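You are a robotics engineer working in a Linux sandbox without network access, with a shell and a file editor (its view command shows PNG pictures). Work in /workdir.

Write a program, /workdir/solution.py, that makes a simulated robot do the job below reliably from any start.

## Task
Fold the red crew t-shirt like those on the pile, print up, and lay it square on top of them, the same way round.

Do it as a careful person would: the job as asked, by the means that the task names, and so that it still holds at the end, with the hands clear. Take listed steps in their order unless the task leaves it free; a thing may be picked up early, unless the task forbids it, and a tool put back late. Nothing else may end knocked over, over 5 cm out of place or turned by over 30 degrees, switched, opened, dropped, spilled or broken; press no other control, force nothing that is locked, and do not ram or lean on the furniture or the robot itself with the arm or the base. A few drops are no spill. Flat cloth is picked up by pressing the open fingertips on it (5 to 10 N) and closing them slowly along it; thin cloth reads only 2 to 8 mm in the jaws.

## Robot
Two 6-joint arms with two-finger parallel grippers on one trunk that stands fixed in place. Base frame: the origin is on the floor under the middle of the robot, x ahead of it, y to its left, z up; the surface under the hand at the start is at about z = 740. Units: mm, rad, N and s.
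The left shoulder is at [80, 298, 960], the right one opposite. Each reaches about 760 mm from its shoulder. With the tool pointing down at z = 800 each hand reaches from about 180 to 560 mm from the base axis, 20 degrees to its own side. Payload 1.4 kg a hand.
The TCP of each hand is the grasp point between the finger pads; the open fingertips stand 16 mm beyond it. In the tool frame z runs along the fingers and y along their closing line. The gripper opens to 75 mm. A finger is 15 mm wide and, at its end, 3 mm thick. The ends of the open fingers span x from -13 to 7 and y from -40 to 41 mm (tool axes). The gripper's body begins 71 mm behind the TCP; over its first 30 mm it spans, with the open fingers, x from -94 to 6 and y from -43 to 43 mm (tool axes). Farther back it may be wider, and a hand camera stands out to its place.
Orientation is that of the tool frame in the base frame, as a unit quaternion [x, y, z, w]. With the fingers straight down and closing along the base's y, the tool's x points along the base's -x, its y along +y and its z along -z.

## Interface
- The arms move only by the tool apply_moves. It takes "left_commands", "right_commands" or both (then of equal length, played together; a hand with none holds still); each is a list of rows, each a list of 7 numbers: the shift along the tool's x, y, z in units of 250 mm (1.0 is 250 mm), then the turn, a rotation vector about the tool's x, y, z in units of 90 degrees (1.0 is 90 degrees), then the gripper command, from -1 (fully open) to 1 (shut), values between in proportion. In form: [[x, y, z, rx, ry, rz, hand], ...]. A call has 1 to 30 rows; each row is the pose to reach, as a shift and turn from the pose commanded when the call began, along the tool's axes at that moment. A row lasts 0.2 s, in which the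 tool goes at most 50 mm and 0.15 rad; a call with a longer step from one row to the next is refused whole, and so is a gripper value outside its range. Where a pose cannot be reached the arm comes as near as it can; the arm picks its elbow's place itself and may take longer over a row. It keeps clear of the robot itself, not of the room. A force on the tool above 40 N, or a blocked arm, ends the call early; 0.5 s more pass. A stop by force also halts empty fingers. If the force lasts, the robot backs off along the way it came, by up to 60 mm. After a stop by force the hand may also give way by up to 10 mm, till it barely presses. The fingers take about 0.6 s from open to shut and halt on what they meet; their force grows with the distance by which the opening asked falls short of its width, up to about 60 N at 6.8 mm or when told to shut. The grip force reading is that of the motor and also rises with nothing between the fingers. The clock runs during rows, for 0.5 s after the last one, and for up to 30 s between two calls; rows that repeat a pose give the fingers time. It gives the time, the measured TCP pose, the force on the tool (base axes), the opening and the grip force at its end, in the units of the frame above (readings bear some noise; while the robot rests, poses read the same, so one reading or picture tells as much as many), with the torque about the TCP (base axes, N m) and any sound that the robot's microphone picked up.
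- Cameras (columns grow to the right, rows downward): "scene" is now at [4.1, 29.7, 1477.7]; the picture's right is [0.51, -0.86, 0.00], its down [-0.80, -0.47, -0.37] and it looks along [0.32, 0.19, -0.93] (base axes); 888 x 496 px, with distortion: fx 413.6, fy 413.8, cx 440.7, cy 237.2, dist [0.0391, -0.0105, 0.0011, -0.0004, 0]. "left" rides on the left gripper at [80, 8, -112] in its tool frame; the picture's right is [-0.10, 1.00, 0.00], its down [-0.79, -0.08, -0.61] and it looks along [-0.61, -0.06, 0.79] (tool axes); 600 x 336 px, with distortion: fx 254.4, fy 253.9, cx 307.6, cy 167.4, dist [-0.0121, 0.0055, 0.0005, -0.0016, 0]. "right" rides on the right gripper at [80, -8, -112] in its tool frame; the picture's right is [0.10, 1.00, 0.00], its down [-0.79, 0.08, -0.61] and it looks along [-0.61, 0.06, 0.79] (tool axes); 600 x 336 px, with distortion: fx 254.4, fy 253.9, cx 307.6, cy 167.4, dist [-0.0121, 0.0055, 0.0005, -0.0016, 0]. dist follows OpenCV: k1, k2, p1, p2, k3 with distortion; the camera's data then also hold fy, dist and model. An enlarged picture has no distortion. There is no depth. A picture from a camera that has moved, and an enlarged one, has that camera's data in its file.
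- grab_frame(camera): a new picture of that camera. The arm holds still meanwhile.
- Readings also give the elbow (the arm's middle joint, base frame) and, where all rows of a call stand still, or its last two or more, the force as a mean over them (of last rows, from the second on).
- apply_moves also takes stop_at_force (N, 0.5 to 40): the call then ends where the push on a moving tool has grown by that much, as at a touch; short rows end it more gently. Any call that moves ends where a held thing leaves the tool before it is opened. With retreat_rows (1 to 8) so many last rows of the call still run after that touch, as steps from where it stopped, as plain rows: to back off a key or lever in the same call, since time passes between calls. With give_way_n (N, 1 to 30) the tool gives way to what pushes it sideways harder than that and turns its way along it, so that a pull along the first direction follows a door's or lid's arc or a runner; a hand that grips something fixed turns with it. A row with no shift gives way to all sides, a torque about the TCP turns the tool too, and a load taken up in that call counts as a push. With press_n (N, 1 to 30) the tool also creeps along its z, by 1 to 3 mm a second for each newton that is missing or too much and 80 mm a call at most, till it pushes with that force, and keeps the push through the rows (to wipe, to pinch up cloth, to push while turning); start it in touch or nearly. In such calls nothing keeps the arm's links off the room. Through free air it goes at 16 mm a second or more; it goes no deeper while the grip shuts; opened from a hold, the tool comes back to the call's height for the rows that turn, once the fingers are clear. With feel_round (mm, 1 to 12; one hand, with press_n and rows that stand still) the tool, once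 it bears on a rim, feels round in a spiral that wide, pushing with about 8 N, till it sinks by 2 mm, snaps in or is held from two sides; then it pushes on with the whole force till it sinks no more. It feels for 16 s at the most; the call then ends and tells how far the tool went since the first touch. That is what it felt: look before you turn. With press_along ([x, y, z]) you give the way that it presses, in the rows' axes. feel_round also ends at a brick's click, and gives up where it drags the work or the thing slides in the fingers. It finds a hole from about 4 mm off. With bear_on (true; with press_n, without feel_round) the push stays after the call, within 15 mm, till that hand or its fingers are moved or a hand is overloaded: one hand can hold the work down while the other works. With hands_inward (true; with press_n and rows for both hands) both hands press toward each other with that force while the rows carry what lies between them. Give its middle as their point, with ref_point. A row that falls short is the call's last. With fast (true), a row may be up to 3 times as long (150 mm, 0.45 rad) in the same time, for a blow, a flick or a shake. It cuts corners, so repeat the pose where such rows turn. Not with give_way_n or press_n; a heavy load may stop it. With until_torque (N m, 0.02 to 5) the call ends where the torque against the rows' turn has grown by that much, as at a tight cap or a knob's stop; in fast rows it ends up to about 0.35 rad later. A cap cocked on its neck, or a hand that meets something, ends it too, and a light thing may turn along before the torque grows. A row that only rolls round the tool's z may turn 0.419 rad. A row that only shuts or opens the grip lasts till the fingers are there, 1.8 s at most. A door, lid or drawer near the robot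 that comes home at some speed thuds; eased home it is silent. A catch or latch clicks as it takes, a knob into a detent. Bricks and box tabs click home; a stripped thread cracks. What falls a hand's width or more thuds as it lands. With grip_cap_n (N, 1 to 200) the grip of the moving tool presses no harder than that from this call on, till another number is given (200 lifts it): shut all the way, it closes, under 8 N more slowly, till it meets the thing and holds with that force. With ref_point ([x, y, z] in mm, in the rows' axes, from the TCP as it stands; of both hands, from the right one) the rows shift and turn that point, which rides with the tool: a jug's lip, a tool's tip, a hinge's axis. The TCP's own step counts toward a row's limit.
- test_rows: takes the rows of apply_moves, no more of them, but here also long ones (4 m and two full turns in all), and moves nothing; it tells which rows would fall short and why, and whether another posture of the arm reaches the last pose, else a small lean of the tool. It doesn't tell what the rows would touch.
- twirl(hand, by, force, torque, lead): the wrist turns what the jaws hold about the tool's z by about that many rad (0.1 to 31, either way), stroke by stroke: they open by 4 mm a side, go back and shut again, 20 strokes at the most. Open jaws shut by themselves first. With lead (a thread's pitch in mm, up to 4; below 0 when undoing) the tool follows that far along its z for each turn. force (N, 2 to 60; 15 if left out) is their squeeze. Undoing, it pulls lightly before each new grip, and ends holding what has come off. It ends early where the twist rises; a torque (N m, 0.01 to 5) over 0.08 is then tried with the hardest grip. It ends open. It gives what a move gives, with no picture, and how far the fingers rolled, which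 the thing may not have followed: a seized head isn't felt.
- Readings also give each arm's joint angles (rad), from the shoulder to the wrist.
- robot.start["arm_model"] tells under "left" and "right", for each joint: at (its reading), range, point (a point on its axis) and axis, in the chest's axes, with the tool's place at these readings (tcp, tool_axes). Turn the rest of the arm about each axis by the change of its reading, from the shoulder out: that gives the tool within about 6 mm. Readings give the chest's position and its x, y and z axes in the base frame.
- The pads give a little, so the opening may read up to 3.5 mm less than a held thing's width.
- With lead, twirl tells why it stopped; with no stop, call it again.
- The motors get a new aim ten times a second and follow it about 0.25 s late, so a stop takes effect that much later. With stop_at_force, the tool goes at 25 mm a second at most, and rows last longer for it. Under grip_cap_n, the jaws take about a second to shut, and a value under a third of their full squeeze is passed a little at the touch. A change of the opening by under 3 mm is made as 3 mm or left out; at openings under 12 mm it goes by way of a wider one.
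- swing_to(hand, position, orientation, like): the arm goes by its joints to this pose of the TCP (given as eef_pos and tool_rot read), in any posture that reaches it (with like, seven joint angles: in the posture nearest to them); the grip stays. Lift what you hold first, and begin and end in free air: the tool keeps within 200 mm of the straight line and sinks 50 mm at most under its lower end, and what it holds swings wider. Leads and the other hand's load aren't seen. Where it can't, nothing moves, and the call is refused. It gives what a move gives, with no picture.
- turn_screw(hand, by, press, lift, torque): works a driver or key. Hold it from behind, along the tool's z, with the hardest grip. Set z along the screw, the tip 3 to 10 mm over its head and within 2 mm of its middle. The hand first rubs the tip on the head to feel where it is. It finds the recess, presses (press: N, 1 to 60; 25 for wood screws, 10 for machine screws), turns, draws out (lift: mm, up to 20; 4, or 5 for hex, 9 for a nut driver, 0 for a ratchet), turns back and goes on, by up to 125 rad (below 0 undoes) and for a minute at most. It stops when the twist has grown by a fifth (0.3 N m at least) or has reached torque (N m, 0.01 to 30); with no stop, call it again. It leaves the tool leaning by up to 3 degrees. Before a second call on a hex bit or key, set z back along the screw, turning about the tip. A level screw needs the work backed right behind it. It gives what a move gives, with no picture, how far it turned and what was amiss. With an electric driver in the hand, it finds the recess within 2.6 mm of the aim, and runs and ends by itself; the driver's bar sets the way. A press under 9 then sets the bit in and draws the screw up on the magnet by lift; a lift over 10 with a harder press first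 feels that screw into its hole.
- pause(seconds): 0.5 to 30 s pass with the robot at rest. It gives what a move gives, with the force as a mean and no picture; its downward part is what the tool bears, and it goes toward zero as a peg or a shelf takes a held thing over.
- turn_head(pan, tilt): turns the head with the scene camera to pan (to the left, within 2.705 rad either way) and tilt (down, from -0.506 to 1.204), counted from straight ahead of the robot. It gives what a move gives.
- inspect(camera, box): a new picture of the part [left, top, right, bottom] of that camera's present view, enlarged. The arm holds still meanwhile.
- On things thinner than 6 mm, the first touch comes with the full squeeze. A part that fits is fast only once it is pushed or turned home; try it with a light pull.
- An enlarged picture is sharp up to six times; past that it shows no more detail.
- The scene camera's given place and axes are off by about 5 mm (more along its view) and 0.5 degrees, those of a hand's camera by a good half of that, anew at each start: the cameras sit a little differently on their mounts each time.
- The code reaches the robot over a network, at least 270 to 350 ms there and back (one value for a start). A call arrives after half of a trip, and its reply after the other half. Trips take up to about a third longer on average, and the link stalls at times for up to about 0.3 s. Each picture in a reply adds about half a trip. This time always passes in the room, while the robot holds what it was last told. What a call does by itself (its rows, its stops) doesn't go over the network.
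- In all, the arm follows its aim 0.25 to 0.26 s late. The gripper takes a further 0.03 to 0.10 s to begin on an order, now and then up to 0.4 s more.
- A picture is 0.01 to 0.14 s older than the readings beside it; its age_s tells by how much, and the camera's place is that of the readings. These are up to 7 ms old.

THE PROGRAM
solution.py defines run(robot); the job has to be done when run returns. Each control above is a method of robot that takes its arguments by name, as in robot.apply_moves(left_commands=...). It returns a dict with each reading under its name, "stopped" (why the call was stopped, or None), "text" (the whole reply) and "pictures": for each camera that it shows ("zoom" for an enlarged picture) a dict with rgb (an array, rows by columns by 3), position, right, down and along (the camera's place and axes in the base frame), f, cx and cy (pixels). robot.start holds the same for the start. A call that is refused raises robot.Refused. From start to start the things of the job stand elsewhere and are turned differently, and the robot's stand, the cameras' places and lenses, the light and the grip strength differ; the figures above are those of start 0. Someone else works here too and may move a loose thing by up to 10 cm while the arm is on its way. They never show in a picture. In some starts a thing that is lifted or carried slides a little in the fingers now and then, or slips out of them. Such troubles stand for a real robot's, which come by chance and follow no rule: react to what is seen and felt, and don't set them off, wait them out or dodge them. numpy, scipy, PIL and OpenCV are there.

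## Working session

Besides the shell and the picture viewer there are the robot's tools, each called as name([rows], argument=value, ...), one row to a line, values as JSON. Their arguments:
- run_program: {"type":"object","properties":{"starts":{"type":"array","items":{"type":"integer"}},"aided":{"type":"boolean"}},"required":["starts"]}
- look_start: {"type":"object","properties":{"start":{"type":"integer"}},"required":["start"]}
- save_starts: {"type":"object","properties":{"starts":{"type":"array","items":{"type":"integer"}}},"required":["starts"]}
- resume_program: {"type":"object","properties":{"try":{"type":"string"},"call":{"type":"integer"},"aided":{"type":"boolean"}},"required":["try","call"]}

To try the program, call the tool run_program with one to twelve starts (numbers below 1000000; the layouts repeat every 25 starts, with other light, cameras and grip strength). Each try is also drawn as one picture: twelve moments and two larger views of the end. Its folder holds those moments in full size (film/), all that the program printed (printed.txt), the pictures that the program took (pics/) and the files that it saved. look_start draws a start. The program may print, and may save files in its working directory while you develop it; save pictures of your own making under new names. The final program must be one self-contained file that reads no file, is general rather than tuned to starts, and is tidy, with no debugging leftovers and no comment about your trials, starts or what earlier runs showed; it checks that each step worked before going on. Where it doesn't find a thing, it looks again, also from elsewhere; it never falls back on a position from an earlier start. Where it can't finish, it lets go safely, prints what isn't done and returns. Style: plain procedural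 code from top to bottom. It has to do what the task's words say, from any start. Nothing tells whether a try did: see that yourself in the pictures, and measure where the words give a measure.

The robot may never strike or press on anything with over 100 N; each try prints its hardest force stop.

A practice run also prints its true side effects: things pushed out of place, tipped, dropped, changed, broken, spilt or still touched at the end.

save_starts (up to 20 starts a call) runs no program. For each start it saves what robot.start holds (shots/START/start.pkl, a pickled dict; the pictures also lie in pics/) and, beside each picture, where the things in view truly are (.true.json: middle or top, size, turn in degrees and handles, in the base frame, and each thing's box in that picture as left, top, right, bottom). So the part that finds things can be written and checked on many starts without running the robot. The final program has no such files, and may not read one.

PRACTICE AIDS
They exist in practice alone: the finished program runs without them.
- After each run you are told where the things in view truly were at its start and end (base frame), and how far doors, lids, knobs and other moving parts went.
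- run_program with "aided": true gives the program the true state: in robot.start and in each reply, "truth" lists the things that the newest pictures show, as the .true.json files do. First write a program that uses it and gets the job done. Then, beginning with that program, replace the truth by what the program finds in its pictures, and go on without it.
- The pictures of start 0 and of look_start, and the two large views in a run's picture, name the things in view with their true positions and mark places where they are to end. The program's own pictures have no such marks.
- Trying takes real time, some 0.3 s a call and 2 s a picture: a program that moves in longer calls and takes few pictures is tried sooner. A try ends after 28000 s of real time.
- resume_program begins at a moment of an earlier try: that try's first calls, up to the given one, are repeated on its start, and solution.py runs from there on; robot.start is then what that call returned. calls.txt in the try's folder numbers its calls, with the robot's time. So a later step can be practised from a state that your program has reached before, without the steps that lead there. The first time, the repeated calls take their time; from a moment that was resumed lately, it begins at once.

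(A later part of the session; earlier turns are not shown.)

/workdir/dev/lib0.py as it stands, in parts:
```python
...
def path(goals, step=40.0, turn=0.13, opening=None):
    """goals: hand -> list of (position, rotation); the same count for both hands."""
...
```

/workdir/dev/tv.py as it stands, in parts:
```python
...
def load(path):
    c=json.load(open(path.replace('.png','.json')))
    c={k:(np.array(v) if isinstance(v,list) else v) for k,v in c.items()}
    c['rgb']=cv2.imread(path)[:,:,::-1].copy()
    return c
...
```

```bash
cd /workdir; cat dev/cal.py; cat dev/dbg.py; cat dev/var.py; cat dev/mk.sh; cat dev/brief.sh; cat dev/t8.py; ls runs; ls dev
```

```text
import sys,types,pickle,glob,numpy as np,cv2,time
from scipy import ndimage,optimize
from scipy.spatial.transform import Rotation as Rot
S=types.ModuleType('S'); exec(open('/workdir/dev/main.py').read(),S.__dict__); S.say=lambda *a:None
np.set_printoptions(precision=1,suppress=True,linewidth=200,sign=' ')
def redness(picture):
    r,g,b=np.moveaxis(cv2.GaussianBlur(picture['rgb'].astype(np.float32),(0,0),0.8)+4,-1,0)
    ratio=g/r; red=ratio<0.66
    level=np.median(ratio[red]); grey=np.median(g[red]/level)
    soft=np.clip((0.95-ratio)/(0.95-level)*3-1,0,1)
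    dark=(ratio>0.66)&(r<0.75*np.median(r[red]))
    dark=cv2.dilate(cv2.morphologyEx(dark.astype(np.uint8),cv2.MORPH_OPEN,np.ones((3,3))),np.ones((9,9)))>0
    return dict(picture,rgb=np.dstack([soft,~dark]))
def est(c,v0=None,show=False):
    pic=redness(c['pic']); grid=S.GRID[::2,::2]
    ref=S.from_above(redness(c['head']),S.TABLE+4,grid)
    ok=(np.linalg.norm(grid-pic['position'][:2],axis=-1)<520)&~S.morph(S.covered_by(c['head'],c['pile']),cv2.MORPH_DILATE,30)[::2,::2]&~S.covered_by(pic,c['pile'])[::2,::2]
    if c['lifts']==2 and c['time']<90: ok&=S.relative(c['mark'],grid)[0]>-205
    i,j=np.where(ok); sl=slice(i.min(),i.max()),slice(j.min(),j.max()); grid,ref,ok=grid[sl],ref[sl],ok[sl]
    usual=np.array([6,6,4,.05,.05,.05]); v=np.zeros(6) if v0 is None else v0
    def diff(v):
        w=S.from_above(S.corrected(pic,v*usual),S.TABLE+4,grid); return (w[...,0]-ref[...,0])*w[...,1]*ref[...,1]*ok
    for blur in (6,3,1):
        fit=optimize.least_squares(lambda v:np.r_[cv2.GaussianBlur(diff(v),(0,0),blur)[::blur,::blur].ravel()*blur,0.4*v],v,diff_step=None,jac=lambda v:optimize.approx_fprime(v,lambda v:np.r_[cv2.GaussianBlur(diff(v),(0,0),blur)[::blur,::blur].ravel()*blur,0.4*v],0.03),max_nfev=15)
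        v=fit.x
    sd=np.sqrt(np.diag(np.linalg.inv(fit.jac.T@fit.jac)))*0.4*usual
    if show:
        w=S.from_above(S.corrected(pic,v*usual),S.TABLE+4,grid)
        return v*usual,fit.cost,sd,(np.dstack([ref[...,0],w[...,0],w[...,0]])*(60+190*w[...,1]*ok)[...,None]).astype(np.uint8)
    return v*usual,fit.cost,sd
def one(d):
    C=pickle.load(open(d+'/cal.pkl','rb')); out=[]
    for c in C:
        if c['lifts']<2: continue
        e,cost,sd,im=est(c,show=True); R=Rot.from_quat(c['rot']); tip=np.array(c['pos'])+R.apply(S.TIP); cam=np.array(c['pic']['position'])
        dt=e[:3]+Rot.from_rotvec(e[3:]).apply(tip-cam)-(tip-cam)
        out.append(dict({k:v for k,v in c.items() if k not in('pic','head')},e=e,cost=cost,sd=sd,dt=dt,im=im,cam=cam,small=cv2.resize(c['pic']['rgb'],(300,168))))
    return out
if __name__=='__main__':
    from multiprocessing import Pool
    cv2.setNumThreads(1)
    ds=sorted(glob.glob(f'/workdir/runs/{sys.argv[1]}_start*'),key=lambda d:int(d.split('start')[1]))
    res=dict(zip([int(d.split('start')[1]) for d in ds],Pool(4).map(one,ds)))
    pickle.dump(res,open('/tmp/cal_res.pkl','wb'))

import time
T0 = time.time()
P = {'close': (0.0,), 'span': 640}
def say(*a):
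    with np.printoptions(precision=2, suppress=True):
        open('log.txt', 'a').write(' '.join(str(x) for x in a).replace('array', '').replace('np.float64', '') + '\n')
def log(tag):
    f = lambda v: '(' + ','.join(f'{x:.0f}' for x in v) + ')'
    say(f"[{now['time_s']:.0f}s/{time.time()-T0:.0f}] {tag}", *[f"| {h[0]} {f(now[h+'_eef_pos'])} e{f(measured(h)[0]-aim[h][0])} F{f(now[h+'_force'])} w{now[h+'_gripper_width']} g{now[h+'_gripper_force']:.0f}" for h in HANDS])
def log_extra(reply):
    extra = [k for k in reply if not k.startswith(('left_', 'right_', 'chest', 'head', 'time_s', 'text', 'stopped', 'pictures', 'truth', 'stops so')) and 'joints allow' not in k]
    if extra or reply['stopped']: say('   EXTRA', reply['stopped'], {k: reply[k] for k in extra})
def log_truth(reply):
    for t in reply.get('truth') or []:
        if t['name'].startswith('red') or 'gyr' in P: say('   truth', str({k: v for k, v in t.items() if k not in ('name', 'box', 'size', 'tilt', 'foot_top_z', 'lies_open')}).replace('.0', '').replace("'", ''))
def snap(robot, camera='scene'):
    r = robot.grab_frame(camera=camera)
    if camera == 'scene': log_truth(r)
STARTS = {(413.6, 440.7): 0, (397.1, 440.7): 1, (422.4, 440.7): 2, (358.2, 440.7): 3, (330.2, 440.7): 4, (321.9, 440.7): 5, (404.6, 440.7): 6, (333.4, 440.7): 7, (387.4, 440.7): 8, (306.4, 440.7): 9, (415.1, 440.7): 10, (426.4, 440.7): 11, (345.8, 440.7): 12, (352.0, 440.7): 13, (361.8, 440.7): 14, (399.8, 440.7): 15, (346.4, 440.7): 16, (399.2, 440.7): 17, (395.2, 440.7): 18, (342.6, 440.7): 19, (334.2, 440.7): 25, (369.5, 440.7): 50, (335.3, 440.7): 75, (386.5, 440.7): 100, (367.2, 440.7): 125, (381.9, 440.7): 150, (315.9, 440.7): 175}
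def which(robot):
    p = robot.start['pictures']['scene']
    return STARTS.get((round(p['f'], 1), round(p['cx'], 1)), -1)

import pickle
VARIANTS = {s: dict(hem=(440, 460)[i % 2], b=(50, 58)[i // 2 % 2]) for i, s in enumerate([0, 1, 2, 5, 7, 9, 11, 12, 14, 16, 17, 18])}
CAL = []
def variant(robot):
    P.clear(); P.update(VARIANTS.get(which(robot), VARIANTS[1]), gyr=1); say(P)
def log_cal(robot, tag, hands):
    for h in hands:
        r = robot.grab_frame(camera=h)
        pic = dict(r['pictures'][h])
        CAL.append(dict(tag=tag, hand=h, lifts=seen['lifts'], time=now['time_s'], pic=pic, q=now[h + '_joint angles'], pos=now[h + '_eef_pos'], rot=now[h + '_tool_rot'],
                        F=now[h + '_force'], M=now[h + '_moment'], w=now[h + '_gripper_width'], aim=aim[h], head=seen['picture'], mark=seen['mark'], pile=seen['pile']))
    pickle.dump(CAL, open('cal.pkl', 'wb'))
def log_views(robot):
    mark = seen['mark']
    for along, across, z, yaw in ((-100, 190, 190, 60), (-175, 216, 134, 45)):
        carry(robot, {h: [(*point_of(mark, along, SIDE[h] * across), TABLE + z, -SIDE[h] * yaw)] for h in HANDS}, step=49, opening={h: 0 for h in HANDS})
        log_cal(robot, 'view%d' % z, HANDS)
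#!/bin/bash
cd /workdir; cat dev/main.py dev/dbg.py dev/var.py > solution.py; python3 -m py_compile solution.py && date
#!/bin/bash
# brief.sh RUN [starts]
r=$1; shift
for d in $(ls -d /workdir/runs/${r}_start* | sort -V); do s=${d##*start}; [ $# -gt 0 ] && [[ ! " $* " =~ " $s " ]] && continue
echo -n "$s: "; grep -E "closed|squeezed|AGAIN|EXTRA|released|Fail|Error|NOTE" $d/log.txt | sed -E 's/\[([0-9]+)s[^]]*\] (closed|squeezed) \| l [^F]*F\([^,]*,[^,]*,([^)]*)\) w([0-9.]+) g([0-9-]+) \| r [^F]*F\([^,]*,[^,]*,([^)]*)\) w([0-9.]+) g([0-9-]+)/\2@\1 \4(\3N,g\5) \7(\6N,g\8)/; s/closed//; s/.*released.*/|/' | cut -c1-150 | tr '\n' ' '; echo; done
"""dry run of solution.py, fed with the pictures of run 010"""
import sys,os,glob,pickle,time; sys.path.insert(0,'/workdir/dev'); os.chdir('/tmp'); starts=[int(a) for a in sys.argv[1:]]; sys.argv=sys.argv[:1]
src=open('/workdir/dev/fake.py').read().replace("S.run(r)","test(S,r)").replace("if cam[2]<762 or","if").replace("worst[0]<0.02","worst[0]<0.02 and worst[1][2]>750").replace("s.d[h+'_tool_rot']=list","s.d[h+'_gripper_width']=max(4.5,37.5*(1-r[6]));s.d[h+'_tool_rot']=list")
exec(src)
from tv import load
def test(S,r):
    S.say=lambda *a:print(*a); S.log_extra=lambda r:None; S.snap=lambda *a:None
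    d=f'/workdir/runs/010_start{N}/pics'; zs=[load(f) for f in sorted(glob.glob(d+'/*_zoom.png'))]; sc=load(sorted(glob.glob(d+'/*_scene.png'))[1])
    if 'AGAIN' not in open(d+'/../log.txt').read(): del zs[1]
    k=[0]
    r.grab_frame=lambda **kw:{"pictures":{kw["camera"]:sc}}; r.inspect=lambda **kw:{'pictures':{'zoom':zs[min(k[0],len(zs)-1)]}}
    lg,cr=S.let_go,S.carry
    def let_go(r,**kw): lg(r,**kw); k[0]+=1
    def carry(r,w,step=40,**kw):
        if step==18: k[0]+=1
        return cr(r,w,step,**kw)
    S.let_go,S.carry=let_go,carry
    t=time.time(); S.run(r); print('cpu',time.time()-t)
for N in starts:
    print('=====',N); run(N)
002_start0
003_start0
005_start0
005_start25
005_start50
005_start75
006_start0
006_start1
006_start11
006_start13
006_start18
006_start2
006_start3
006_start4
006_start5
006_start7
006_start8
006_start9
007_start0
007_start1
007_start10
007_start13
007_start14
007_start2
007_start3
007_start4
007_start5
007_start7
007_start8
007_start9
008_start0
008_start1
008_start11
008_start13
008_start18
008_start2
008_start3
008_start4
008_start5
008_start7
008_start8
008_start9
009_start0
009_start1
009_start10
009_start13
009_start2
009_start3
009_start4
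009_start5
009_start6
009_start7
009_start8
009_start9
010_start0
010_start1
010_start10
010_start11
010_start2
010_start3
010_start4
010_start5
010_start6
010_start7
010_start8
010_start9
011_start0
011_start10
011_start12
011_start13
011_start14
011_start15
011_start16
011_start17
011_start18
011_start19
011_start7
011_start9
012_start1
012_start10
012_start11
012_start14
012_start19
012_start2
012_start3
012_start4
012_start5
012_start6
012_start8
012_start9
013_start0
014_start0
015_start0
015_start11
015_start12
015_start13
015_start14
015_start15
015_start16
015_start17
015_start18
015_start5
015_start6
015_start7
016_start0
016_start1
016_start11
016_start12
016_start14
016_start16
016_start17
016_start18
016_start2
016_start5
016_start7
016_start9
017_start0
017_start1
017_start11
017_start12
017_start14
017_start16
017_start17
017_start18
017_start2
017_start5
017_start7
017_start9
brief.sh
cal.py
dbg.py
e1.py
e2.py
e3.py
e4.py
e5.py
e6.py
e7.py
e8.py
fake.py
fin.py
hem.py
lib.py
lib0.py
lib3.py
lib5.py
lib6.py
lib7.py
main.py
main11.py
main12.py
mk.sh
mont.py
nth.py
sc.py
t4.py
t5.py
t6.py
t8.py
t_cal.py
t_kin.py
t_panel.py
t_vis.py
tops.py
tru.py
tv.py
var.py
```

```bash
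cd /workdir; sed -n 340,485p dev/main.py
```

```text
    """How far the shirt reaches from that point of its print, in a direction counted from the collar's."""
    return run_length(seen["shirt"], point_of(seen["mark"], along, leftwards), turned(seen["mark"][1], degrees))


def rumple():
    """How far the shirt's chest is from lying open and smooth; up to 1 is good."""
    along, across = relative(seen["mark"], GRID)
    plain = (np.abs(across) < 180) & (np.abs(along - 10) < 140) & (np.hypot(along - 190, across) > 112)
    plain &= morph(seen["shirt"], cv2.MORPH_ERODE, 12) & ~morph(morph(seen["ink"], cv2.MORPH_CLOSE, 20), cv2.MORPH_DILATE, 16)
    creases = area(plain & (ndimage.gaussian_gradient_magnitude(np.log(seen["red"] + 8.0), 1.6) > 0.028))
    shoulders = min(shirt_extent(0, side * SIDE_FOLD, 0) for side in (-1, 1))
    neck = min(shirt_extent(0, side * 78, 0) for side in (-1, 1))
    seams = min(shirt_extent(-130, 0, side * 90) for side in (-1, 1))
    say('rumple', seen["mark"][0], round(angle_of(seen["mark"][1])), 'creases', creases, 'shoulders', shoulders, 'neck', neck, 'seams', seams)
    return max(creases / 3000, (SHOULDER - shoulders) / 20, (195 - neck) / 22, (240 - seams) / 22)


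def print_on(picture, pile):
    """The place of the print that lies on top of the pile."""
    marks = prints(*colours(from_above(picture, PILE_TOP + 15))[1:])
    marks = [mark for mark in marks if np.linalg.norm(mark[0] - pile[0]) < 260]
    return min(marks, key=lambda mark: np.linalg.norm(mark[0] - pile[0]), default=None)


# ---------------------------------------------------------------- moving

def measured(hand):
    return np.array(now[hand + "_eef_pos"], float), Rot.from_quat(now[hand + "_tool_rot"]).as_matrix()


def tip_of(hand):
    return aim[hand][0] + aim[hand][1] @ TIP


def yaw_of(hand):
    p, R = aim[hand]
    upright = Rot.align_vectors([[0.0, 0.0, -1.0]], [R[:, 2]])[0].as_matrix() @ R
    bearing = angle_of(from_shoulder(hand, p))
    return bearing + wrap(angle_of(-upright[:2, 0]) - bearing)


def holds(hand):
    return grip[hand] == 0 and now[hand + "_gripper_width"] > 0.7


def send(robot, rows, step=49.5, **options):
    """Plays rows of (position, axes, opening) for each hand, splitting steps that are too long. False if it ended early."""
    rows = {hand: list(steps) for hand, steps in rows.items()}
    while any(rows.values()):
        start = dict(aim)
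        commands = {hand: [] for hand in rows}
        while any(rows[h] and len(commands[h]) < 30 for h in rows):
            shifts = {h: rows[h][0][0] - aim[h][0] for h in rows}
            turns = {h: Rot.from_matrix(aim[h][1].T @ rows[h][0][1]).as_rotvec() for h in rows}
            parts = np.ceil(max(max(np.linalg.norm(shifts[h]) / step, np.linalg.norm(turns[h]) / 0.148, 1.0) for h in rows))
            for h in rows:
                aim[h] = aim[h][0] + shifts[h] / parts, aim[h][1] @ Rot.from_rotvec(turns[h] / parts).as_matrix()
                grip[h] = rows[h][0][2]
                (p0, R0), (p, R) = start[h], aim[h]
                commands[h].append([*(R0.T @ (p - p0) / 250.0), *(Rot.from_matrix(R0.T @ R).as_rotvec() / (np.pi / 2)), 1.0 - grip[h] / 37.5])
                if parts == 1:
                    rows[h].pop(0)
        reply = robot.apply_moves(**{hand + "_commands": steps for hand, steps in commands.items()}, **options)
        now.update(reply)
        log_extra(reply)
        if reply["stopped"] or any("out of reach" in key for key in reply):
            aim.update({hand: measured(hand) for hand in rows})
            return False
    return True


def carry(robot, ways, step=40.0, opening=None, slant=None):
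    """Moves the fingertips together through way points (x, y, z, yaw). opening and slant (tilt, sway) are given by hand."""
    tracks = {}
    for hand, way in ways.items():
        way = np.array([[*tip_of(hand), yaw_of(hand)], *way], float)
        fine = np.concatenate([np.linspace(a, b, 5)[1:] for a, b in zip(way, way[1:])])
        turns = [aim[hand][1]] + [pose(hand, w[:3], w[3], *(slant or {}).get(hand, ())) for w in fine]
        tracks[hand] = np.vstack([way[0, :3], fine[:, :3]]) - np.array(turns) @ TIP, Rot.from_matrix(turns)
    cost = np.max([np.maximum(np.linalg.norm(np.diff(p, axis=0), axis=1) / step, (R[:-1].inv() * R[1:]).magnitude() / 0.145)
                   for p, R in tracks.values()], axis=0)
    clock = np.concatenate([[0.0], np.cumsum(cost + 1e-6)])
    ticks = np.linspace(0.0, clock[-1], int(np.ceil(clock[-1])) + 1)[1:]
    rows = {}
    for hand, (p, R) in tracks.items():
        points = np.stack([np.interp(ticks, clock, column) for column in p.T], 1)
        width = (opening or grip)[hand]
        rows[hand] = [(point, axes, width) for point, axes in zip(points, Slerp(clock, R)(ticks).as_matrix())]
    return send(robot, rows)


def park(robot, hands=HANDS):
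    """Takes the hands out of the head camera's view of the table."""
    ways = {}
    for hand in hands:
        p, s = tip_of(hand), SIDE[hand]
        if np.linalg.norm(p - [120, s * 560, 984]) > 30:
            ways[hand] = [(np.clip(p[0], 280, 650), p[1] + s * 30, max(p[2], 910), yaw_of(hand)),
                          (330, s * max(420, s * p[1]), 964, s * 30), (120, s * 560, 984, s * 60)]
    if ways and not carry(robot, ways, step=49):
        for hand in sorted(ways, key=lambda h: -SIDE[h] * tip_of(h)[1]):
            if not carry(robot, {hand: ways[hand][1:]}):
                raise Failed(f"the {hand} arm is blocked")
    aim.update({hand: measured(hand) for hand in ways})


def pinch(robot, spots, force):
    """Presses the open fingers on the cloth and shuts them. False, with the hands empty, if it was moved or not caught."""
    for attempt in range(3):
        touch, yaws, width = {}, {}, {}
        for h, spot in spots.items():
            xy = spot.point + attempt * spot.shift
            R, yaws[h] = pinch_pose(h, xy, spot.yaw, spot.sway)
            width[h] = min(spot.opening + 5.0 * attempt, 75.0)
            sag = 3.0 + 6.0 * (np.linalg.norm(from_shoulder(h, xy)) / 620.0) ** 2
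            touch[h] = at(xy, TABLE + sag) - R @ TIP, R
            say('pinch', h, xy.round(), round(spot.yaw), round(yaws[h]), round(np.degrees(np.arccos(-R[2, 2] * .999999))))
        if attempt == 0:
            carry(robot, {h: [(max(p[0], 280), p[1], TABLE + 134, yaws[h])] for h, (p, R) in touch.items()}, step=49, opening=width)
        send(robot, {h: [(*aim[h], width[h])] * (attempt > 0) + [(p + [0, 0, 55], R, width[h])] for h, (p, R) in touch.items()})
        log('hover')
        log_cal(robot, 'hover', spots)
        if attempt == 0 and disturbed(robot):
            return False
        send(robot, {h: [(p + [0, 0, dz], R, width[h]) for dz in (32, 17, 8, 2)] + [(*pressed(h, p, R, push), width[h]) for push in (2.0, 4.0, 6.0)]
                     for h, (p, R) in touch.items()})
        log('touched')
        log_cal(robot, 'touched', spots)
        more = {h: np.clip(force + attempt - now[h + "_force"][2], 0.0, 6.0) for h in spots}
        if not send(robot, {h: [(*pressed(h, p, R, 6.0 + more[h] * share), g) for share, g in ((0.5, width[h]), (1.0, width[h]), (1.0, 0.0))]
                            for h, (p, R) in touch.items()}, grip_cap_n=45):
            send(robot, {h: [(*aim[h], 0.0)] for h in spots})
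        log('closed')
        log_cal(robot, 'closed', spots)
        send(robot, {h: [(p + [0, 0, 14], R, 0.0)] for h, (p, R) in touch.items()}, step=20)
        log('raised')
        spots = {h: spot for h, spot in spots.items() if now[h + "_gripper_width"] < spot.thickness}
        if not spots:
            break
    if not all(map(holds, HANDS)):
        let_go(robot)
    return all(map(holds, HANDS))


def let_go(robot, order=(HANDS,)):
    """Opens both hands and takes them away, one group of hands after the other."""
```

```bash
cd /workdir; cat dev/fin.py dev/tru.py dev/hem.py dev/nth.py dev/sc.py dev/fake.py; cat runs/017_start14/log.txt; nproc
```

```text
"""final bundle in the pile's own frame, from the first picture taken after it was laid"""
import sys,glob,re,os,cv2,numpy as np,types
sys.path.insert(0,'/workdir/dev')
from tv import load
S=types.ModuleType('S'); exec(open('/workdir/dev/main.py').read(),S.__dict__); S.say=lambda *a:None
run=sys.argv[1]
ss=sys.argv[2].split(',') if len(sys.argv)>2 else sorted((d.split('start')[1] for d in glob.glob(f'/workdir/runs/{run}_start*')),key=lambda s:int(s.split('_')[0]))
res=float(os.environ.get('R',1.3)); C=int(os.environ.get('C',4)); ims=[]
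for s in ss:
    d=f'/workdir/runs/{run}_start{s}'; err=S.camera_error(load(sorted(glob.glob(d+'/pics/*_scene.png'))[1]))
    fs=sorted(glob.glob(d+'/pics/*_zoom.png')); cs=[S.corrected(load(f),err) for f in fs]
    left=[S.area(S.colours(S.from_above(c,744))[0]&(S.GRID[...,1]>90)) for c in cs]
    k=max(i for i,a in enumerate(left) if a>8000)+1
    if k>=len(cs): print(s,'not laid'); continue
    c0,up=S.find_pile(cs[k-2]); c=cs[min(k+int(os.environ.get('K',0)),len(cs)-1)]
    A,L=np.meshgrid(np.arange(240,-240,-res),np.arange(220,-220,-res),indexing='ij')
    P=np.dstack([c0+A[...,None]*up+L[...,None]*S.left_of(up),A*0+790]); uv=S.project(c,P).astype(np.float32)
    im=cv2.remap(c['rgb'],uv[...,0],uv[...,1],cv2.INTER_CUBIC)[:,:,::-1]; r=im[...,2].astype(float); mk=r>1.5*im[...,1]+6
    im=np.clip(im*(190/np.percentile(r[mk],80)),0,255).astype(np.uint8).copy(); o=im.copy()
    px=lambda a,l:(int((220-l)/res),int((240-a)/res))
    for g,col in ((0,(255,255,0)),(25,(0,160,0)),(-25,(0,255,0))): cv2.rectangle(o,px(186+g,143+g),px(-186-g,-143-g),col,1)
    im=cv2.addWeighted(im,.55,o,.45,0); cv2.putText(im,s,(4,18),0,.6,(255,0,0),2); ims.append(im)
while len(ims)%C: ims.append(ims[0]*0)
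cv2.imwrite('/tmp/a.png',np.vstack([np.hstack(ims[i:i+C]) for i in range(0,len(ims),C)]))
"""true bundle in the true pile frame"""
import sys,re,glob,numpy as np
run=sys.argv[1]
for d in sorted(glob.glob(f'/workdir/runs/{run}_start*'),key=lambda d:int(d.split('start')[1])):
    L=open(d+'/log.txt').read().split('\n'); k=[i for i,l in enumerate(L) if 'NOTE check' in l]
    if not k: continue
    for k in k:
        sh=[l for l in L[:k] if 'own_corners' in l]
        if not sh: continue
        sh=sh[-1]; pl=[l for l in L[:k+4] if re.search(r'769\], yaw',l)][-1]
        num=lambda key,l:np.array(eval(re.search(key+r': (\[.*?\])(, [a-z]|\})',l).group(1)),float)
        c=num('centre',pl)[:2]; a=np.radians(float(re.search(r'yaw: (-?\d+)',pl).group(1))+90); up=np.array([np.cos(a),np.sin(a)]); M=np.array([up,[-up[1],up[0]]])
        f=lambda P:' '.join('(%4.0f,%4.0f)'%tuple(M@(p[:2]-c)) for p in np.atleast_2d(P))
        cs=num(' corners',sh); r=(cs[:,:2]-c)@M.T; cs=cs[np.argsort(np.arctan2(r[:,1],r[:,0]))]
        print('%3s'%d.split('start')[1],'NR FR FL NL',f(cs),'neck',f(num('neck',sh)),'hem',f(num('own_corners',sh)[:2]),'slv',f(num('own_corners',sh)[2:]),re.search(r'top_z: (\d+)',sh).group(1),L[k][11:])
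import sys,re,glob,numpy as np
num=lambda key,l:np.array(eval(re.search(key+r': (\[.*?\])(, [a-z]|\})',l).group(1)),float)
for run in sys.argv[1:]:
  for d in sorted(glob.glob(f'/workdir/runs/{run}_start*'),key=lambda d:int(d.split('start')[1])):
    L=open(d+'/log.txt').read().split('\n'); k=[i for i,l in enumerate(L) if 'TARGET' in l]
    if not k: continue
    k=k[0]; sh=[l for l in L[:k] if 'own_corners' in l][-1]; r=[l for l in L[:k] if l.startswith('rumple')][-1]; ln=[l for l in L[:k] if l.startswith('lengths')][-1]
    m=re.match(r'rumple \[\s*(\S+)\s+(\S+)\s*\] (\S+)',r); c=np.array([float(m[1]),float(m[2])]); a=np.radians(float(m[3])); up=np.array([np.cos(a),np.sin(a)]); M=np.array([up,[-up[1],up[0]]])
    f=lambda P:' '.join('(%4.0f,%4.0f)'%tuple(M@(p[:2]-c)) for p in np.atleast_2d(P))
    w=[re.findall(r' w([\d.]+)',l) for l in L[k:] if 'raised' in l]
    h=[i for i,l in enumerate(L) if 'hanging' in l and i>k]
    hz=''
    if h:
        t=[l for l in L[h[0]:] if 'own_corners' in l][0]; hz=num('own_corners',t)[:2,2]
    print(run,'%3s'%d.split('start')[1],c.round(),m[3],ln[8:31],'hem',f(num('own_corners',sh)[:2]),'neck',f(num('neck',sh)),'hangz',hz,w)
import sys,glob,os,subprocess
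# usage: nth.py run 'starts' 'indices' [kind]
run,starts,idx=sys.argv[1:4]; kind=sys.argv[4] if len(sys.argv)>4 else 'zoom'
out=[]
ss=starts.split(',') if starts!='*' else sorted((d.split('start')[1] for d in glob.glob(f'/workdir/runs/{run}_start*')),key=lambda s:int(s.split('_')[0]))
for s in ss:
    fs=[f for f in sorted(glob.glob(f'/workdir/runs/{run}_start{s}/pics/*_{kind}.png')) if '/000_' not in f]
    for i in idx.split(','):
        out.append(fs[min(int(i),len(fs)-1)][len('/workdir/runs/'):-4])
subprocess.run(['python3','/workdir/dev/tops.py',*out])
"""sc.py RUN starts idx : crops of scene snaps round the cloth"""
import sys,glob,cv2,numpy as np,os
run,ss,idx=sys.argv[1:4]; C=int(os.environ.get('C',4)); W=int(os.environ.get('W',400)); ims=[]
sys.path.insert(0,'/workdir/dev')
from tv import load
import lib as S
ctr=np.array([float(v) for v in os.environ.get('P','700,190,960').split(',')]); half=float(os.environ.get('H',380))
for s in ss.split(','):
    fs=[f for f in sorted(glob.glob(f'/workdir/runs/{run}_start{s}/pics/*_scene.png'))]
    for i in idx.split(','):
        f=fs[min(int(i),len(fs)-1)]; c=load(f); uv=S.project(c,ctr); r=half*c['f']/((ctr-c['position'])@c['along'])
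        k=W/2/r; M=np.array([[k,0,W/2-k*uv[0]],[0,k,W*.36-k*uv[1]]])
        im=cv2.warpAffine(c['rgb'][:,:,::-1].copy(),M,(W,int(W*.72)),flags=cv2.INTER_CUBIC)
        im=np.clip(255*(im/255.)**0.7,0,255).astype(np.uint8)
        cv2.putText(im,s+' '+f.split('/')[-1][:3],(4,18),0,.6,(255,0,0),2); ims.append(im)
while len(ims)%C: ims.append(ims[0]*0)
cv2.imwrite(os.environ.get('O','/tmp/a.png'),np.vstack([np.hstack(ims[i:i+C]) for i in range(0,len(ims),C)]))
"""kinematic dry run: checks row lengths and reach"""
import sys,pickle,importlib.util,numpy as np
from scipy.spatial.transform import Rotation as Rot
def run(start):
    spec=importlib.util.spec_from_file_location('s','/workdir/solution.py'); S=importlib.util.module_from_spec(spec); spec.loader.exec_module(S)
    class R:
        Refused=RuntimeError
        def __init__(s):
            s.start=pickle.load(open(f'/workdir/shots/{start}/start.pkl','rb')); s.d=dict(s.start)
        def rep(s,dt=0.5):
            s.d['time_s']+=dt; d=dict(s.d); d['pictures']=dict(d['pictures'],zoom=d['pictures']['scene']); return d
        def apply_moves(s,**k):
            n=0
            for h in S.HANDS:
                rows=k.get(h+'_commands')
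                if not rows: continue
                n=len(rows)
                p0=np.array(s.d[h+'_eef_pos']);R0=Rot.from_quat(s.d[h+'_tool_rot']); lp,lR=p0,R0; worst=(9,None)
                for r in rows:
                    p=p0+R0.apply(np.array(r[:3])*250);Rr=R0*Rot.from_rotvec(np.array(r[3:6])*np.pi/2)
                    f=3 if k.get('fast') else 1
                    assert np.linalg.norm(p-lp)<=50*f and (lR.inv()*Rr).magnitude()<=.15*f,(p,lp)
                    lp,lR=p,Rr
                    q,room=S.joints(h,p,Rr.as_matrix())
                    if room<worst[0]: worst=(room,p.round(),q)
                    cam=p+Rr.apply([80,0,-112])
                    if cam[2]<762 or (cam[0]<190 and abs(cam[1])<435 and 850<cam[2]<915): print('  !! camera',h,cam.round())
                if worst[0]<0.02: print('  !! reach',h,worst)
                s.d[h+'_eef_pos']=[round(float(v),1) for v in p];s.d[h+'_tool_rot']=list(Rr.as_quat())
            return s.rep(n*.2+.9)
        def swing_to(s,hand,position,orientation,**k):
            s.d[hand+'_eef_pos']=position;s.d[hand+'_tool_rot']=orientation; return s.rep(2)
        def __getattr__(s,n): return lambda **k: s.rep()
    r=R(); S.log=lambda t:None; S.run(r); print('start',start,'time',r.d['time_s'])
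for a in sys.argv[1:]: run(int(a))
{'hem': 440, 'b': 50, 'gyr': 1}
camera [ 160.   415.5  890.   160.  -403.5  890. ] [-0.12 -0.44  0.49 -0.66  0.05 -0.15] 0.4614637612584678
   truth {centre: [471, 136, 757], corners: [[323, -91, 749], [664, 3, 754], [613, 303, 746], [294, 370, 746]], top_z: 803, own_corners: [[247, 280, 742], [333, -87, 742], [576, -51, 766], [505, 316, 753]], neck: [648, 140, 742]}
   truth {centre: [422, -346, 769], yaw: -80}
   truth {centre: [424, -334, 749], yaw: -82}
pile (([ 422.24, -345.17]), 9.98100312099719) 11.135409730780596
rumple [592.13 149.03] 0 creases 16528.0 shoulders 76.0 neck 92.0 seams 188.0
lengths [283.0, 302.0, 310.0] unevenness 5.51
NOTE spread True
pinch left [341. 368.] 0 0 0
pinch right [374. -85.] 0 0 9
[11s/18] hover | l (341,371,820) e(3,3,5) F(0,-0,1) w75.0 g0 | r (373,-83,822) e(2,5,6) F(-1,-0,1) w75.0 g0
   truth {centre: [471, 136, 757], corners: [[323, -91, 749], [664, 3, 754], [613, 303, 746], [294, 370, 746]], top_z: 803, own_corners: [[247, 280, 742], [333, -87, 742], [576, -51, 766], [505, 316, 753]], neck: [648, 140, 742]}
   truth {centre: [424, -334, 749], yaw: -82}
   truth {centre: [422, -346, 769], yaw: -80}
disturbed 0.0
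[15s/57] touched | l (336,368,757) e(5,2,6) F(1,-0,2) w75.0 g0 | r (366,-86,759) e(2,8,12) F(-3,-2,5) w75.0 g0
[20s/207] closed | l (333,357,757) e(9,-7,14) F(0,-2,10) w4.2 g43 | r (364,-78,760) e(5,20,19) F(-0,1,7) w4.3 g52
[22s/279] raised | l (337,361,776) e(-1,-7,1) F(1,-1,-1) w4.0 g44 | r (363,-78,777) e(-8,9,2) F(0,1,-2) w4.2 g52
[26s/391] hanging | l (685,341,1197) e(2,2,-11) F(-9,-1,-7) w4.0 g43 | r (684,-88,1190) e(-1,6,-16) F(-9,-3,-7) w4.2 g52
   truth {centre: [719, 150, 1017], corners: [[685, -122, 849], [768, -77, 816], [800, 345, 931], [646, 333, 980]], top_z: 1231, own_corners: [[658, 338, 978], [681, -94, 1076], [699, -106, 830], [737, 358, 929]], neck: [737, 217, 781]}
[32s/546] down | l (248,339,775) e(-1,-2,5) F(-3,-1,1) w4.0 g42 | r (248,-77,771) e(-0,9,1) F(-2,-2,2) w4.0 g52
[39s/641] released | l (118,561,1004) e(0,0,0) F(-0,-2,-1) w30.1 g0 | r (118,-557,1000) e(0,0,0) F(-0,4,-1) w30.1 g0
   truth {centre: [404, 128, 749], corners: [[197, -115, 746], [592, -144, 745], [584, 407, 752], [210, 340, 760]], top_z: 785, own_corners: [[298, 297, 747], [210, -119, 742], [542, -94, 741], [516, 387, 741]], neck: [674, 145, 742]}
   truth {centre: [422, -346, 769], yaw: -80}
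   truth {centre: [424, -334, 749], yaw: -82}
pile (([ 422.31, -345.06]), 10.228932625070492) 11.21191596340896
rumple [510.26 133.1 ] 1 creases 308.0 shoulders 154.0 neck 179.0 seams 238.0
lengths [305.0, 304.0, 298.0] unevenness 0.73
NOTE halve
pinch left [329. 346.] 91 91 0
pinch right [338. -86.] 91 91 0
[53s/666] hover | l (333,339,817) e(4,-4,2) F(2,-1,0) w44.5 g0 | r (340,-89,820) e(2,0,4) F(0,-0,0) w44.5 g0
   truth {centre: [404, 128, 749], corners: [[197, -115, 746], [592, -144, 745], [584, 407, 752], [210, 340, 760]], top_z: 785, own_corners: [[298, 297, 747], [210, -119, 742], [542, -94, 741], [516, 387, 741]], neck: [674, 145, 742]}
   truth {centre: [424, -334, 749], yaw: -82}
   truth {centre: [422, -346, 769], yaw: -80}
disturbed 0.0
[57s/695] touched | l (327,337,756) e(5,-5,5) F(-0,-0,6) w44.5 g0 | r (334,-92,757) e(4,3,8) F(1,1,3) w44.4 g0
[64s/922] closed | l (325,335,756) e(7,-6,8) F(0,-0,8) w3.1 g45 | r (334,-93,754) e(11,6,15) F(1,1,6) w0.0 g20
[67s/1000] raised | l (328,335,772) e(-1,-7,-2) F(2,1,-1) w3.0 g44 | r (336,-92,775) e(-1,-3,0) F(-2,-1,-1) w0.0 g21
pinch right [337. -81.] 91 91 0
[69s/1043] hover | l (328,335,772) e(-1,-7,-2) F(0,-0,-2) w3.0 g44 | r (340,-86,817) e(2,-2,1) F(-0,-0,-3) w48.4 g0
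[72s/1099] touched | l (328,335,772) e(-1,-7,-2) F(0,0,-1) w3.0 g44 | r (336,-87,758) e(6,2,9) F(-2,-1,4) w48.4 g0
[75s/1164] closed | l (328,335,772) e(-1,-7,-2) F(1,0,-1) w3.0 g44 | r (336,-88,754) e(13,7,17) F(0,-0,6) w2.5 g52
[77s/1193] raised | l (328,335,772) e(-1,-7,-2) F(1,1,-0) w3.0 g44 | r (337,-86,774) e(-0,-2,-1) F(1,2,-1) w2.5 g52
[81s/1266] hanging | l (735,380,1132) e(-1,-4,-15) F(-11,-2,-5) w2.9 g43 | r (668,-50,1141) e(-0,4,-7) F(-8,-3,-6) w2.5 g51
   truth {centre: [728, 190, 959], corners: [[722, -98, 881], [805, 464, 913], [720, 453, 941], [658, -47, 929]], top_z: 1145, own_corners: [[745, 448, 833], [681, -7, 750], [674, -50, 895], [748, 451, 921]], neck: [749, 186, 793]}
[86s/1386] down | l (305,452,771) e(4,-5,1) F(2,2,0) w2.7 g43 | r (237,27,776) e(5,4,6) F(1,1,2) w2.4 g52
[94s/1426] released | l (122,557,996) e(0,0,0) F(0,-1,-1) w29.7 g0 | r (118,-557,1001) e(0,0,0) F(-1,5,-3) w30.4 g0
   truth {centre: [426, 219, 746], corners: [[572, -10, 751], [591, 455, 742], [304, 483, 754], [242, -4, 760]], top_z: 772, own_corners: [[591, 455, 742], [562, -17, 750], [420, -29, 741], [498, 473, 741]], neck: [596, 178, 748]}
   truth {centre: [422, -346, 769], yaw: -80}
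   truth {centre: [424, -334, 749], yaw: -82}
pile (([ 422.24, -345.19]), 10.163668853260981) 11.043260131195563
rumple [427.   211.69] -11 creases 204.0 shoulders 166.0 neck 191.0 seams 244.0
lengths [145.0, 154.0, 167.0] unevenness 0.18
   truth {centre: [426, 219, 746], corners: [[572, -10, 751], [591, 455, 742], [304, 483, 754], [242, -4, 760]], top_z: 772, own_corners: [[591, 455, 742], [562, -17, 750], [420, -29, 741], [498, 473, 741]], neck: [596, 178, 748]}
   truth {centre: [422, -346, 769], yaw: -80}
   truth {centre: [424, -334, 749], yaw: -82}
   truth {centre: [426, 219, 746], corners: [[572, -10, 751], [591, 455, 742], [304, 483, 754], [242, -4, 760]], top_z: 772, own_corners: [[591, 455, 742], [562, -17, 750], [420, -29, 741], [498, 473, 741]], neck: [596, 178, 748]}
   truth {centre: [422, -346, 769], yaw: -80}
   truth {centre: [424, -334, 749], yaw: -82}
disturbed 0.0
   truth {centre: [428, 220, 747], corners: [[572, -9, 751], [591, 455, 742], [304, 483, 754], [246, -3, 747]], top_z: 774, own_corners: [[591, 455, 742], [562, -17, 750], [422, -21, 741], [498, 473, 741]], neck: [597, 178, 748]}
NOTE slid [-14.  15.] -2
   truth {centre: [428, 220, 747], corners: [[572, -9, 751], [591, 455, 742], [304, 483, 754], [246, -3, 747]], top_z: 774, own_corners: [[591, 455, 742], [562, -17, 750], [422, -21, 741], [498, 473, 741]], neck: [597, 178, 748]}
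pile (([ 462.79, -219.33]), -27.984935781087408) 4.278166222196342
rumple [427.12 211.75] -11 creases 588.0 shoulders 166.0 neck 190.0 seams 244.0
lengths [143.0, 155.0, 168.0] unevenness 0.23
TARGET 462.8 -219.3 -27.984935781087408
pinch left [278. 103.] -20 -20 0
pinch right [532.  54.] 13 13 26
[119s/1497] hover | l (274,99,823) e(-1,-5,7) F(0,-0,1) w49.6 g0 | r (525,51,820) e(2,-1,4) F(-7,-5,-1) w49.9 g0
   truth {centre: [428, 220, 747], corners: [[572, -9, 751], [591, 455, 742], [304, 483, 754], [246, -3, 747]], top_z: 774, own_corners: [[591, 455, 742], [562, -17, 750], [422, -21, 741], [498, 473, 741]], neck: [597, 178, 748]}
   truth {centre: [463, -222, 769], yaw: -118}
   truth {centre: [456, -221, 749], yaw: -117}
disturbed 0.0
[123s/1552] touched | l (272,102,761) e(2,-7,10) F(0,0,4) w49.6 g0 | r (529,56,770) e(20,13,40) F(2,-0,7) w49.8 g0
[126s/1709] closed | l (272,103,761) e(8,-11,17) F(1,0,9) w3.1 g45 | r (527,58,768) e(23,18,47) F(1,1,10) w3.3 g52
[129s/1836] raised | l (275,102,778) e(0,-3,3) F(2,0,-2) w3.1 g45 | r (523,53,775) e(1,1,-0) F(5,5,-1) w3.3 g52
[138s/2124] hanging | l (285,-258,1272) e(19,4,-14) F(5,-7,2) w3.1 g45 | r (495,-398,1286) e(-8,8,-5) F(-5,2,-4) w3.0 g50
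   truth {centre: [381, -330, 1073], corners: [[547, -432, 1195], [561, -386, 1041], [321, -230, 905], [272, -296, 1243]], top_z: 1287, own_corners: [[431, -384, 812], [536, -418, 1187], [380, -401, 1094], [394, -307, 786]], neck: [541, -398, 1118]}
   truth {centre: [426, -215, 796], corners: [[545, -368, 781], [649, -182, 791], [344, -63, 807], [275, -253, 793]], top_z: 844, own_corners: [[429, -337, 781], [551, -343, 782], [509, -197, 791], [404, -288, 780]], neck: [607, -246, 784]}
   truth {centre: [463, -222, 769], yaw: -118}
   truth {centre: [456, -221, 749], yaw: -117}
[148s/2496] down | l (283,-254,826) e(10,-2,16) F(3,-6,1) w3.1 g45 | r (521,-380,815) e(6,11,5) F(4,1,4) w3.0 g50
   EXTRA None {'the right upper arm leant on something, up to 7 N': ''}
[161s/2762] released | l (117,556,1002) e(0,0,0) F(-0,-1,-1) w30.1 g0 | r (120,-558,1007) e(-1,1,-0) F(1,-3,2) w30.0 g0
[181s/3032] patted | l (118,557,1002) e(1,0,0) F(-0,-0,1) w30.1 g0 | r (118,-562,999) e(0,0,0) F(-0,-1,-0) w55.0 g0
   truth {centre: [427, -212, 795], corners: [[520, -387, 789], [649, -181, 791], [344, -55, 802], [276, -260, 804]], top_z: 832, own_corners: [[429, -336, 781], [550, -344, 787], [510, -196, 790], [404, -287, 780]], neck: [606, -245, 784]}
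NOTE check [-11.  19.] 15 [ 171. -200.  137. -142.]
   truth {centre: [427, -212, 795], corners: [[520, -387, 789], [649, -181, 791], [344, -55, 802], [276, -260, 804]], top_z: 832, own_corners: [[429, -336, 781], [550, -344, 787], [510, -196, 790], [404, -287, 780]], neck: [606, -245, 784]}
   truth {centre: [427, -212, 795], corners: [[520, -387, 789], [649, -181, 791], [344, -55, 802], [276, -260, 804]], top_z: 832, own_corners: [[429, -336, 781], [550, -344, 787], [510, -196, 790], [404, -287, 780]], neck: [606, -245, 784]}
   truth {centre: [463, -222, 769], yaw: -118}
   truth {centre: [456, -221, 749], yaw: -117}
disturbed 0.0
   truth {centre: [406, -283, 795], corners: [[550, -419, 789], [607, -182, 791], [278, -160, 802], [278, -375, 804]], top_z: 832, own_corners: [[447, -399, 781], [565, -369, 786], [480, -241, 790], [408, -361, 780]], neck: [586, -257, 784]}
   truth {centre: [444, -276, 769], yaw: -100}
NOTE slid [  1. -10.] -8
   truth {centre: [406, -283, 795], corners: [[550, -419, 789], [607, -182, 791], [278, -160, 802], [278, -375, 804]], top_z: 832, own_corners: [[447, -399, 781], [565, -369, 786], [480, -241, 790], [408, -361, 780]], neck: [586, -257, 784]}
   truth {centre: [444, -276, 769], yaw: -100}
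   truth {centre: [406, -283, 795], corners: [[550, -419, 789], [607, -182, 791], [278, -160, 802], [278, -375, 804]], top_z: 832, own_corners: [[447, -399, 781], [565, -369, 786], [480, -241, 790], [408, -361, 780]], neck: [586, -257, 784]}
   truth {centre: [444, -276, 769], yaw: -100}
   truth {centre: [446, -261, 749], yaw: -106}
disturbed 0.0
   truth {centre: [401, -373, 795], corners: [[311, -503, 804], [583, -452, 789], [557, -211, 791], [240, -300, 803]], top_z: 832, own_corners: [[479, -469, 781], [580, -401, 786], [457, -309, 790], [429, -446, 780]], neck: [563, -289, 784]}
   truth {centre: [435, -349, 769], yaw: -81}
   truth {centre: [437, -317, 749], yaw: -92}
NOTE slid [  9. -25.] -4
   truth {centre: [401, -373, 795], corners: [[311, -503, 804], [583, -452, 789], [557, -211, 791], [240, -300, 803]], top_z: 832, own_corners: [[479, -469, 781], [580, -401, 786], [457, -309, 790], [429, -446, 780]], neck: [563, -289, 784]}
   truth {centre: [435, -349, 769], yaw: -81}
   truth {centre: [437, -317, 749], yaw: -92}
   truth {centre: [401, -373, 795], corners: [[311, -503, 804], [583, -452, 789], [557, -211, 791], [240, -300, 803]], top_z: 832, own_corners: [[479, -469, 781], [580, -401, 786], [457, -309, 790], [429, -446, 780]], neck: [563, -289, 784]}
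   truth {centre: [435, -349, 769], yaw: -81}
   truth {centre: [437, -317, 749], yaw: -92}
disturbed 0.0
   truth {centre: [396, -357, 795], corners: [[313, -491, 804], [582, -427, 789], [544, -188, 791], [231, -291, 803]], top_z: 832, own_corners: [[479, -449, 781], [576, -376, 786], [449, -290, 790], [428, -428, 780]], neck: [553, -265, 784]}
   truth {centre: [429, -332, 769], yaw: -78}
NOTE slid [ 2. -8.] -2
2
```

```bash
cd /workdir; cat > /tmp/show.py <<'E'
import pickle,numpy as np,sys
sys.path.insert(0,'dev')
from scipy.spatial.transform import Rotation as Rot
np.set_printoptions(precision=1,suppress=True,linewidth=200,sign=' ',floatmode='fixed')
res=pickle.load(open('/tmp/cal_res.pkl','rb'))
for s in (14,16,0):
  for h in ('left','right'):
    for c in res[s]:
        if c['hand']!=h: continue
        R=Rot.from_quat(c['rot']).as_matrix(); q1=np.arctan2(c['pos'][1]-(300 if h=='left' else -300),c['pos'][0]-60)
        out=np.array([np.cos(q1),np.sin(q1),0]); ac=np.array([-out[1],out[0],0]); z=R[:,2]; x=np.cross(ac,z); x/=np.linalg.norm(x); F=np.array([x,np.cross(z,x),z])
        print(s,h,'%-8s'%c['tag'],int(c['time']),np.array(c['pos']).round(),'rot',F@np.degrees(c['e'][3:]),'dt',np.array([out,ac,[0,0,1]])@c['dt'],'cost %.0f'%c['cost'])
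E
python3 /tmp/show.py
```

```text
14 left view190  43 [ 404.0  319.0  946.0] rot [-0.7 -1.7  0.6] dt [ 5.1 -7.7 -1.6] cost 6
14 left view134  46 [ 330.0  343.0  889.0] rot [ 2.1  0.1  1.8] dt [ 11.9   1.8   2.4] cost 5
14 left hover    52 [ 333.0  339.0  817.0] rot [ 1.6 -0.4  2.0] dt [ 4.8  0.7  0.6] cost 1
14 left touched  56 [ 327.0  337.0  756.0] rot [ 0.1  1.1  2.2] dt [ 2.0  0.5 -0.4] cost 4
14 left closed   64 [ 325.0  335.0  756.0] rot [-1.2  1.5  5.2] dt [ 12.6   0.1   5.2] cost 4
14 left hover    118 [ 274.0   99.0  823.0] rot [ 1.1 -2.6  1.9] dt [ 2.8  0.4  3.2] cost 9
14 left touched  122 [ 272.0  102.0  761.0] rot [-1.2  0.2  2.6] dt [-0.6 -6.0 -2.1] cost 12
14 left closed   126 [ 272.0  103.0  761.0] rot [ 0.5 -0.8  1.1] dt [-2.7  5.3  4.6] cost 19
14 right view190  43 [425.0 -54.0 945.0] rot [ 0.8  6.0 -0.5] dt [ -9.3 -22.9  -2.2] cost 5
14 right view134  46 [340.0 -90.0 892.0] rot [ 1.4  4.7 -0.9] dt [-13.3 -19.4  -3.6] cost 3
14 right hover    52 [340.0 -89.0 820.0] rot [ 0.7  5.0  1.0] dt [ -7.3 -16.0  -6.2] cost 6
14 right touched  56 [334.0 -92.0 757.0] rot [ 2.6  3.5  2.5] dt [ -1.0 -15.2  -6.1] cost 3
14 right closed   64 [334.0 -93.0 754.0] rot [ 5.5  1.7  1.7] dt [ 19.6 -24.9 -10.1] cost 4
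14 right hover    68 [340.0 -86.0 817.0] rot [ 2.8  3.4  0.4] dt [  4.3 -14.1 -11.4] cost 25
14 right touched  71 [336.0 -87.0 758.0] rot [ 3.5  3.5  1.4] dt [ 13.4 -20.5  -5.6] cost 10
14 right closed   74 [336.0 -88.0 754.0] rot [ 7.9 -0.6 -0.4] dt [ 30.5 -26.6 -17.8] cost 13
14 right hover    118 [ 525.0   51.0  820.0] rot [ 1.6  8.8  0.3] dt [-18.5 -16.7 -16.5] cost 14
14 right touched  122 [ 529.0   56.0  770.0] rot [ 4.1  7.2  0.7] dt [ -9.7 -24.7 -15.2] cost 16
14 right closed   126 [ 527.0   58.0  768.0] rot [ 0.7  8.0  0.3] dt [-21.5 -33.3 -13.2] cost 26
16 left view190  43 [ 394.0  265.0  952.0] rot [-0.8 -2.3 -2.7] dt [-0.8 -2.3  2.7] cost 6
16 left view134  46 [ 318.0  288.0  894.0] rot [ 1.2 -2.8 -1.3] dt [-1.7  4.8  0.5] cost 2
16 left hover    53 [ 321.0  282.0  819.0] rot [ 0.7 -3.2 -1.6] dt [ 8.4  2.4  0.4] cost 2
16 left touched  57 [ 314.0  282.0  758.0] rot [ 0.3 -2.9 -0.7] dt [ 6.6  0.5  0.7] cost 1
16 left closed   61 [ 313.0  281.0  756.0] rot [-1.5 -2.6  1.4] dt [ 14.8   7.6   4.3] cost 2
16 left hover    107 [ 267.0  112.0  824.0] rot [ 0.2 -3.5 -1.1] dt [-2.7 -8.7  5.7] cost 6
16 left touched  111 [ 264.0  115.0  762.0] rot [-0.3 -4.6 -1.0] dt [ 2.0 -6.6 -2.0] cost 7
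16 left closed   115 [ 264.0  115.0  761.0] rot [ 1.7 -4.0  0.6] dt [-14.5   3.4  10.5] cost 18
16 right view190  43 [ 411.0 -118.0  947.0] rot [ 1.3  2.3  3.7] dt [  3.7 -14.6  -1.9] cost 2
16 right view134  46 [ 337.0 -145.0  889.0] rot [ 2.1  1.9  3.5] dt [ -1.8 -11.4  -2.4] cost 3
16 right hover    53 [ 336.0 -144.0  821.0] rot [ 2.0  2.1  3.9] dt [  1.0 -13.4  -2.5] cost 3
16 right touched  57 [ 332.0 -148.0  758.0] rot [ 1.7  2.0  4.2] dt [  5.6 -11.6  -2.9] cost 4
16 right closed   61 [ 333.0 -148.0  757.0] rot [ 2.6  1.0  3.7] dt [ 21.5 -17.8  -5.8] cost 5
16 right hover    107 [ 528.0   71.0  813.0] rot [ 4.6  3.5  3.5] dt [-0.9 -6.9 -4.5] cost 8
16 right touched  111 [ 529.0   74.0  768.0] rot [ 6.6 -0.1  2.8] dt [ -4.4 -11.6  -4.2] cost 17
16 right closed   115 [ 532.0   76.0  767.0] rot [ 4.8  2.2  3.2] dt [ -0.1 -12.8  -3.2] cost 19
0 left view190  49 [ 402.0  325.0  947.0] rot [ 2.6 -1.0 -0.5] dt [ 5.9  8.1  4.2] cost 14
0 left view134  51 [ 328.0  349.0  892.0] rot [ 4.4 -0.2 -0.1] dt [ 12.2   9.9   0.7] cost 14
0 left hover    58 [ 328.0  342.0  818.0] rot [ 2.1 -1.9  1.4] dt [ 4.6 -1.5  0.2] cost 4
0 left touched  62 [ 323.0  344.0  756.0] rot [ 0.6  0.2  1.2] dt [ 6.0 -0.1 -0.6] cost 4
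0 left closed   66 [ 320.0  342.0  755.0] rot [ 2.3  0.3  1.4] dt [ 9.6 -6.7 -3.1] cost 19
0 left hover    110 [ 260.0  115.0  820.0] rot [ 0.9 -2.4  0.3] dt [-2.9  6.7 -0.7] cost 2
0 left touched  114 [ 260.0  115.0  762.0] rot [ 0.2  0.4 -1.3] dt [ 2.5  3.9 -0.7] cost 3
0 left closed   118 [ 260.0  117.0  761.0] rot [ 1.2 -0.4 -1.0] dt [-2.7  3.0  7.5] cost 46
0 right view190  49 [403.0 -61.0 950.0] rot [-0.9  2.1  5.7] dt [-0.4 -5.2 -4.6] cost 3
0 right view134  51 [331.0 -88.0 891.0] rot [-1.2  2.0  5.8] dt [-1.6 -7.9 -5.2] cost 1
0 right hover    58 [331.0 -87.0 820.0] rot [-0.7  2.0  5.2] dt [ -6.2 -10.5  -2.5] cost 1
0 right touched  62 [328.0 -88.0 761.0] rot [ 0.7  2.0  4.3] dt [  1.0 -12.5  -2.1] cost 4
0 right closed   66 [330.0 -88.0 760.0] rot [ 0.5  1.9  5.3] dt [  2.9 -13.4  -0.5] cost 2
0 right hover    110 [ 492.0   65.0  823.0] rot [-0.1  1.6  5.1] dt [ -0.7  -8.5 -11.2] cost 2
0 right touched  114 [ 492.0   66.0  767.0] rot [ 0.1  1.6  5.2] dt [ -2.0 -10.0  -8.7] cost 3
0 right closed   118 [ 491.0   67.0  767.0] rot [-1.4  2.3  3.5] dt [-2.9 -8.9 -0.2] cost 8
```

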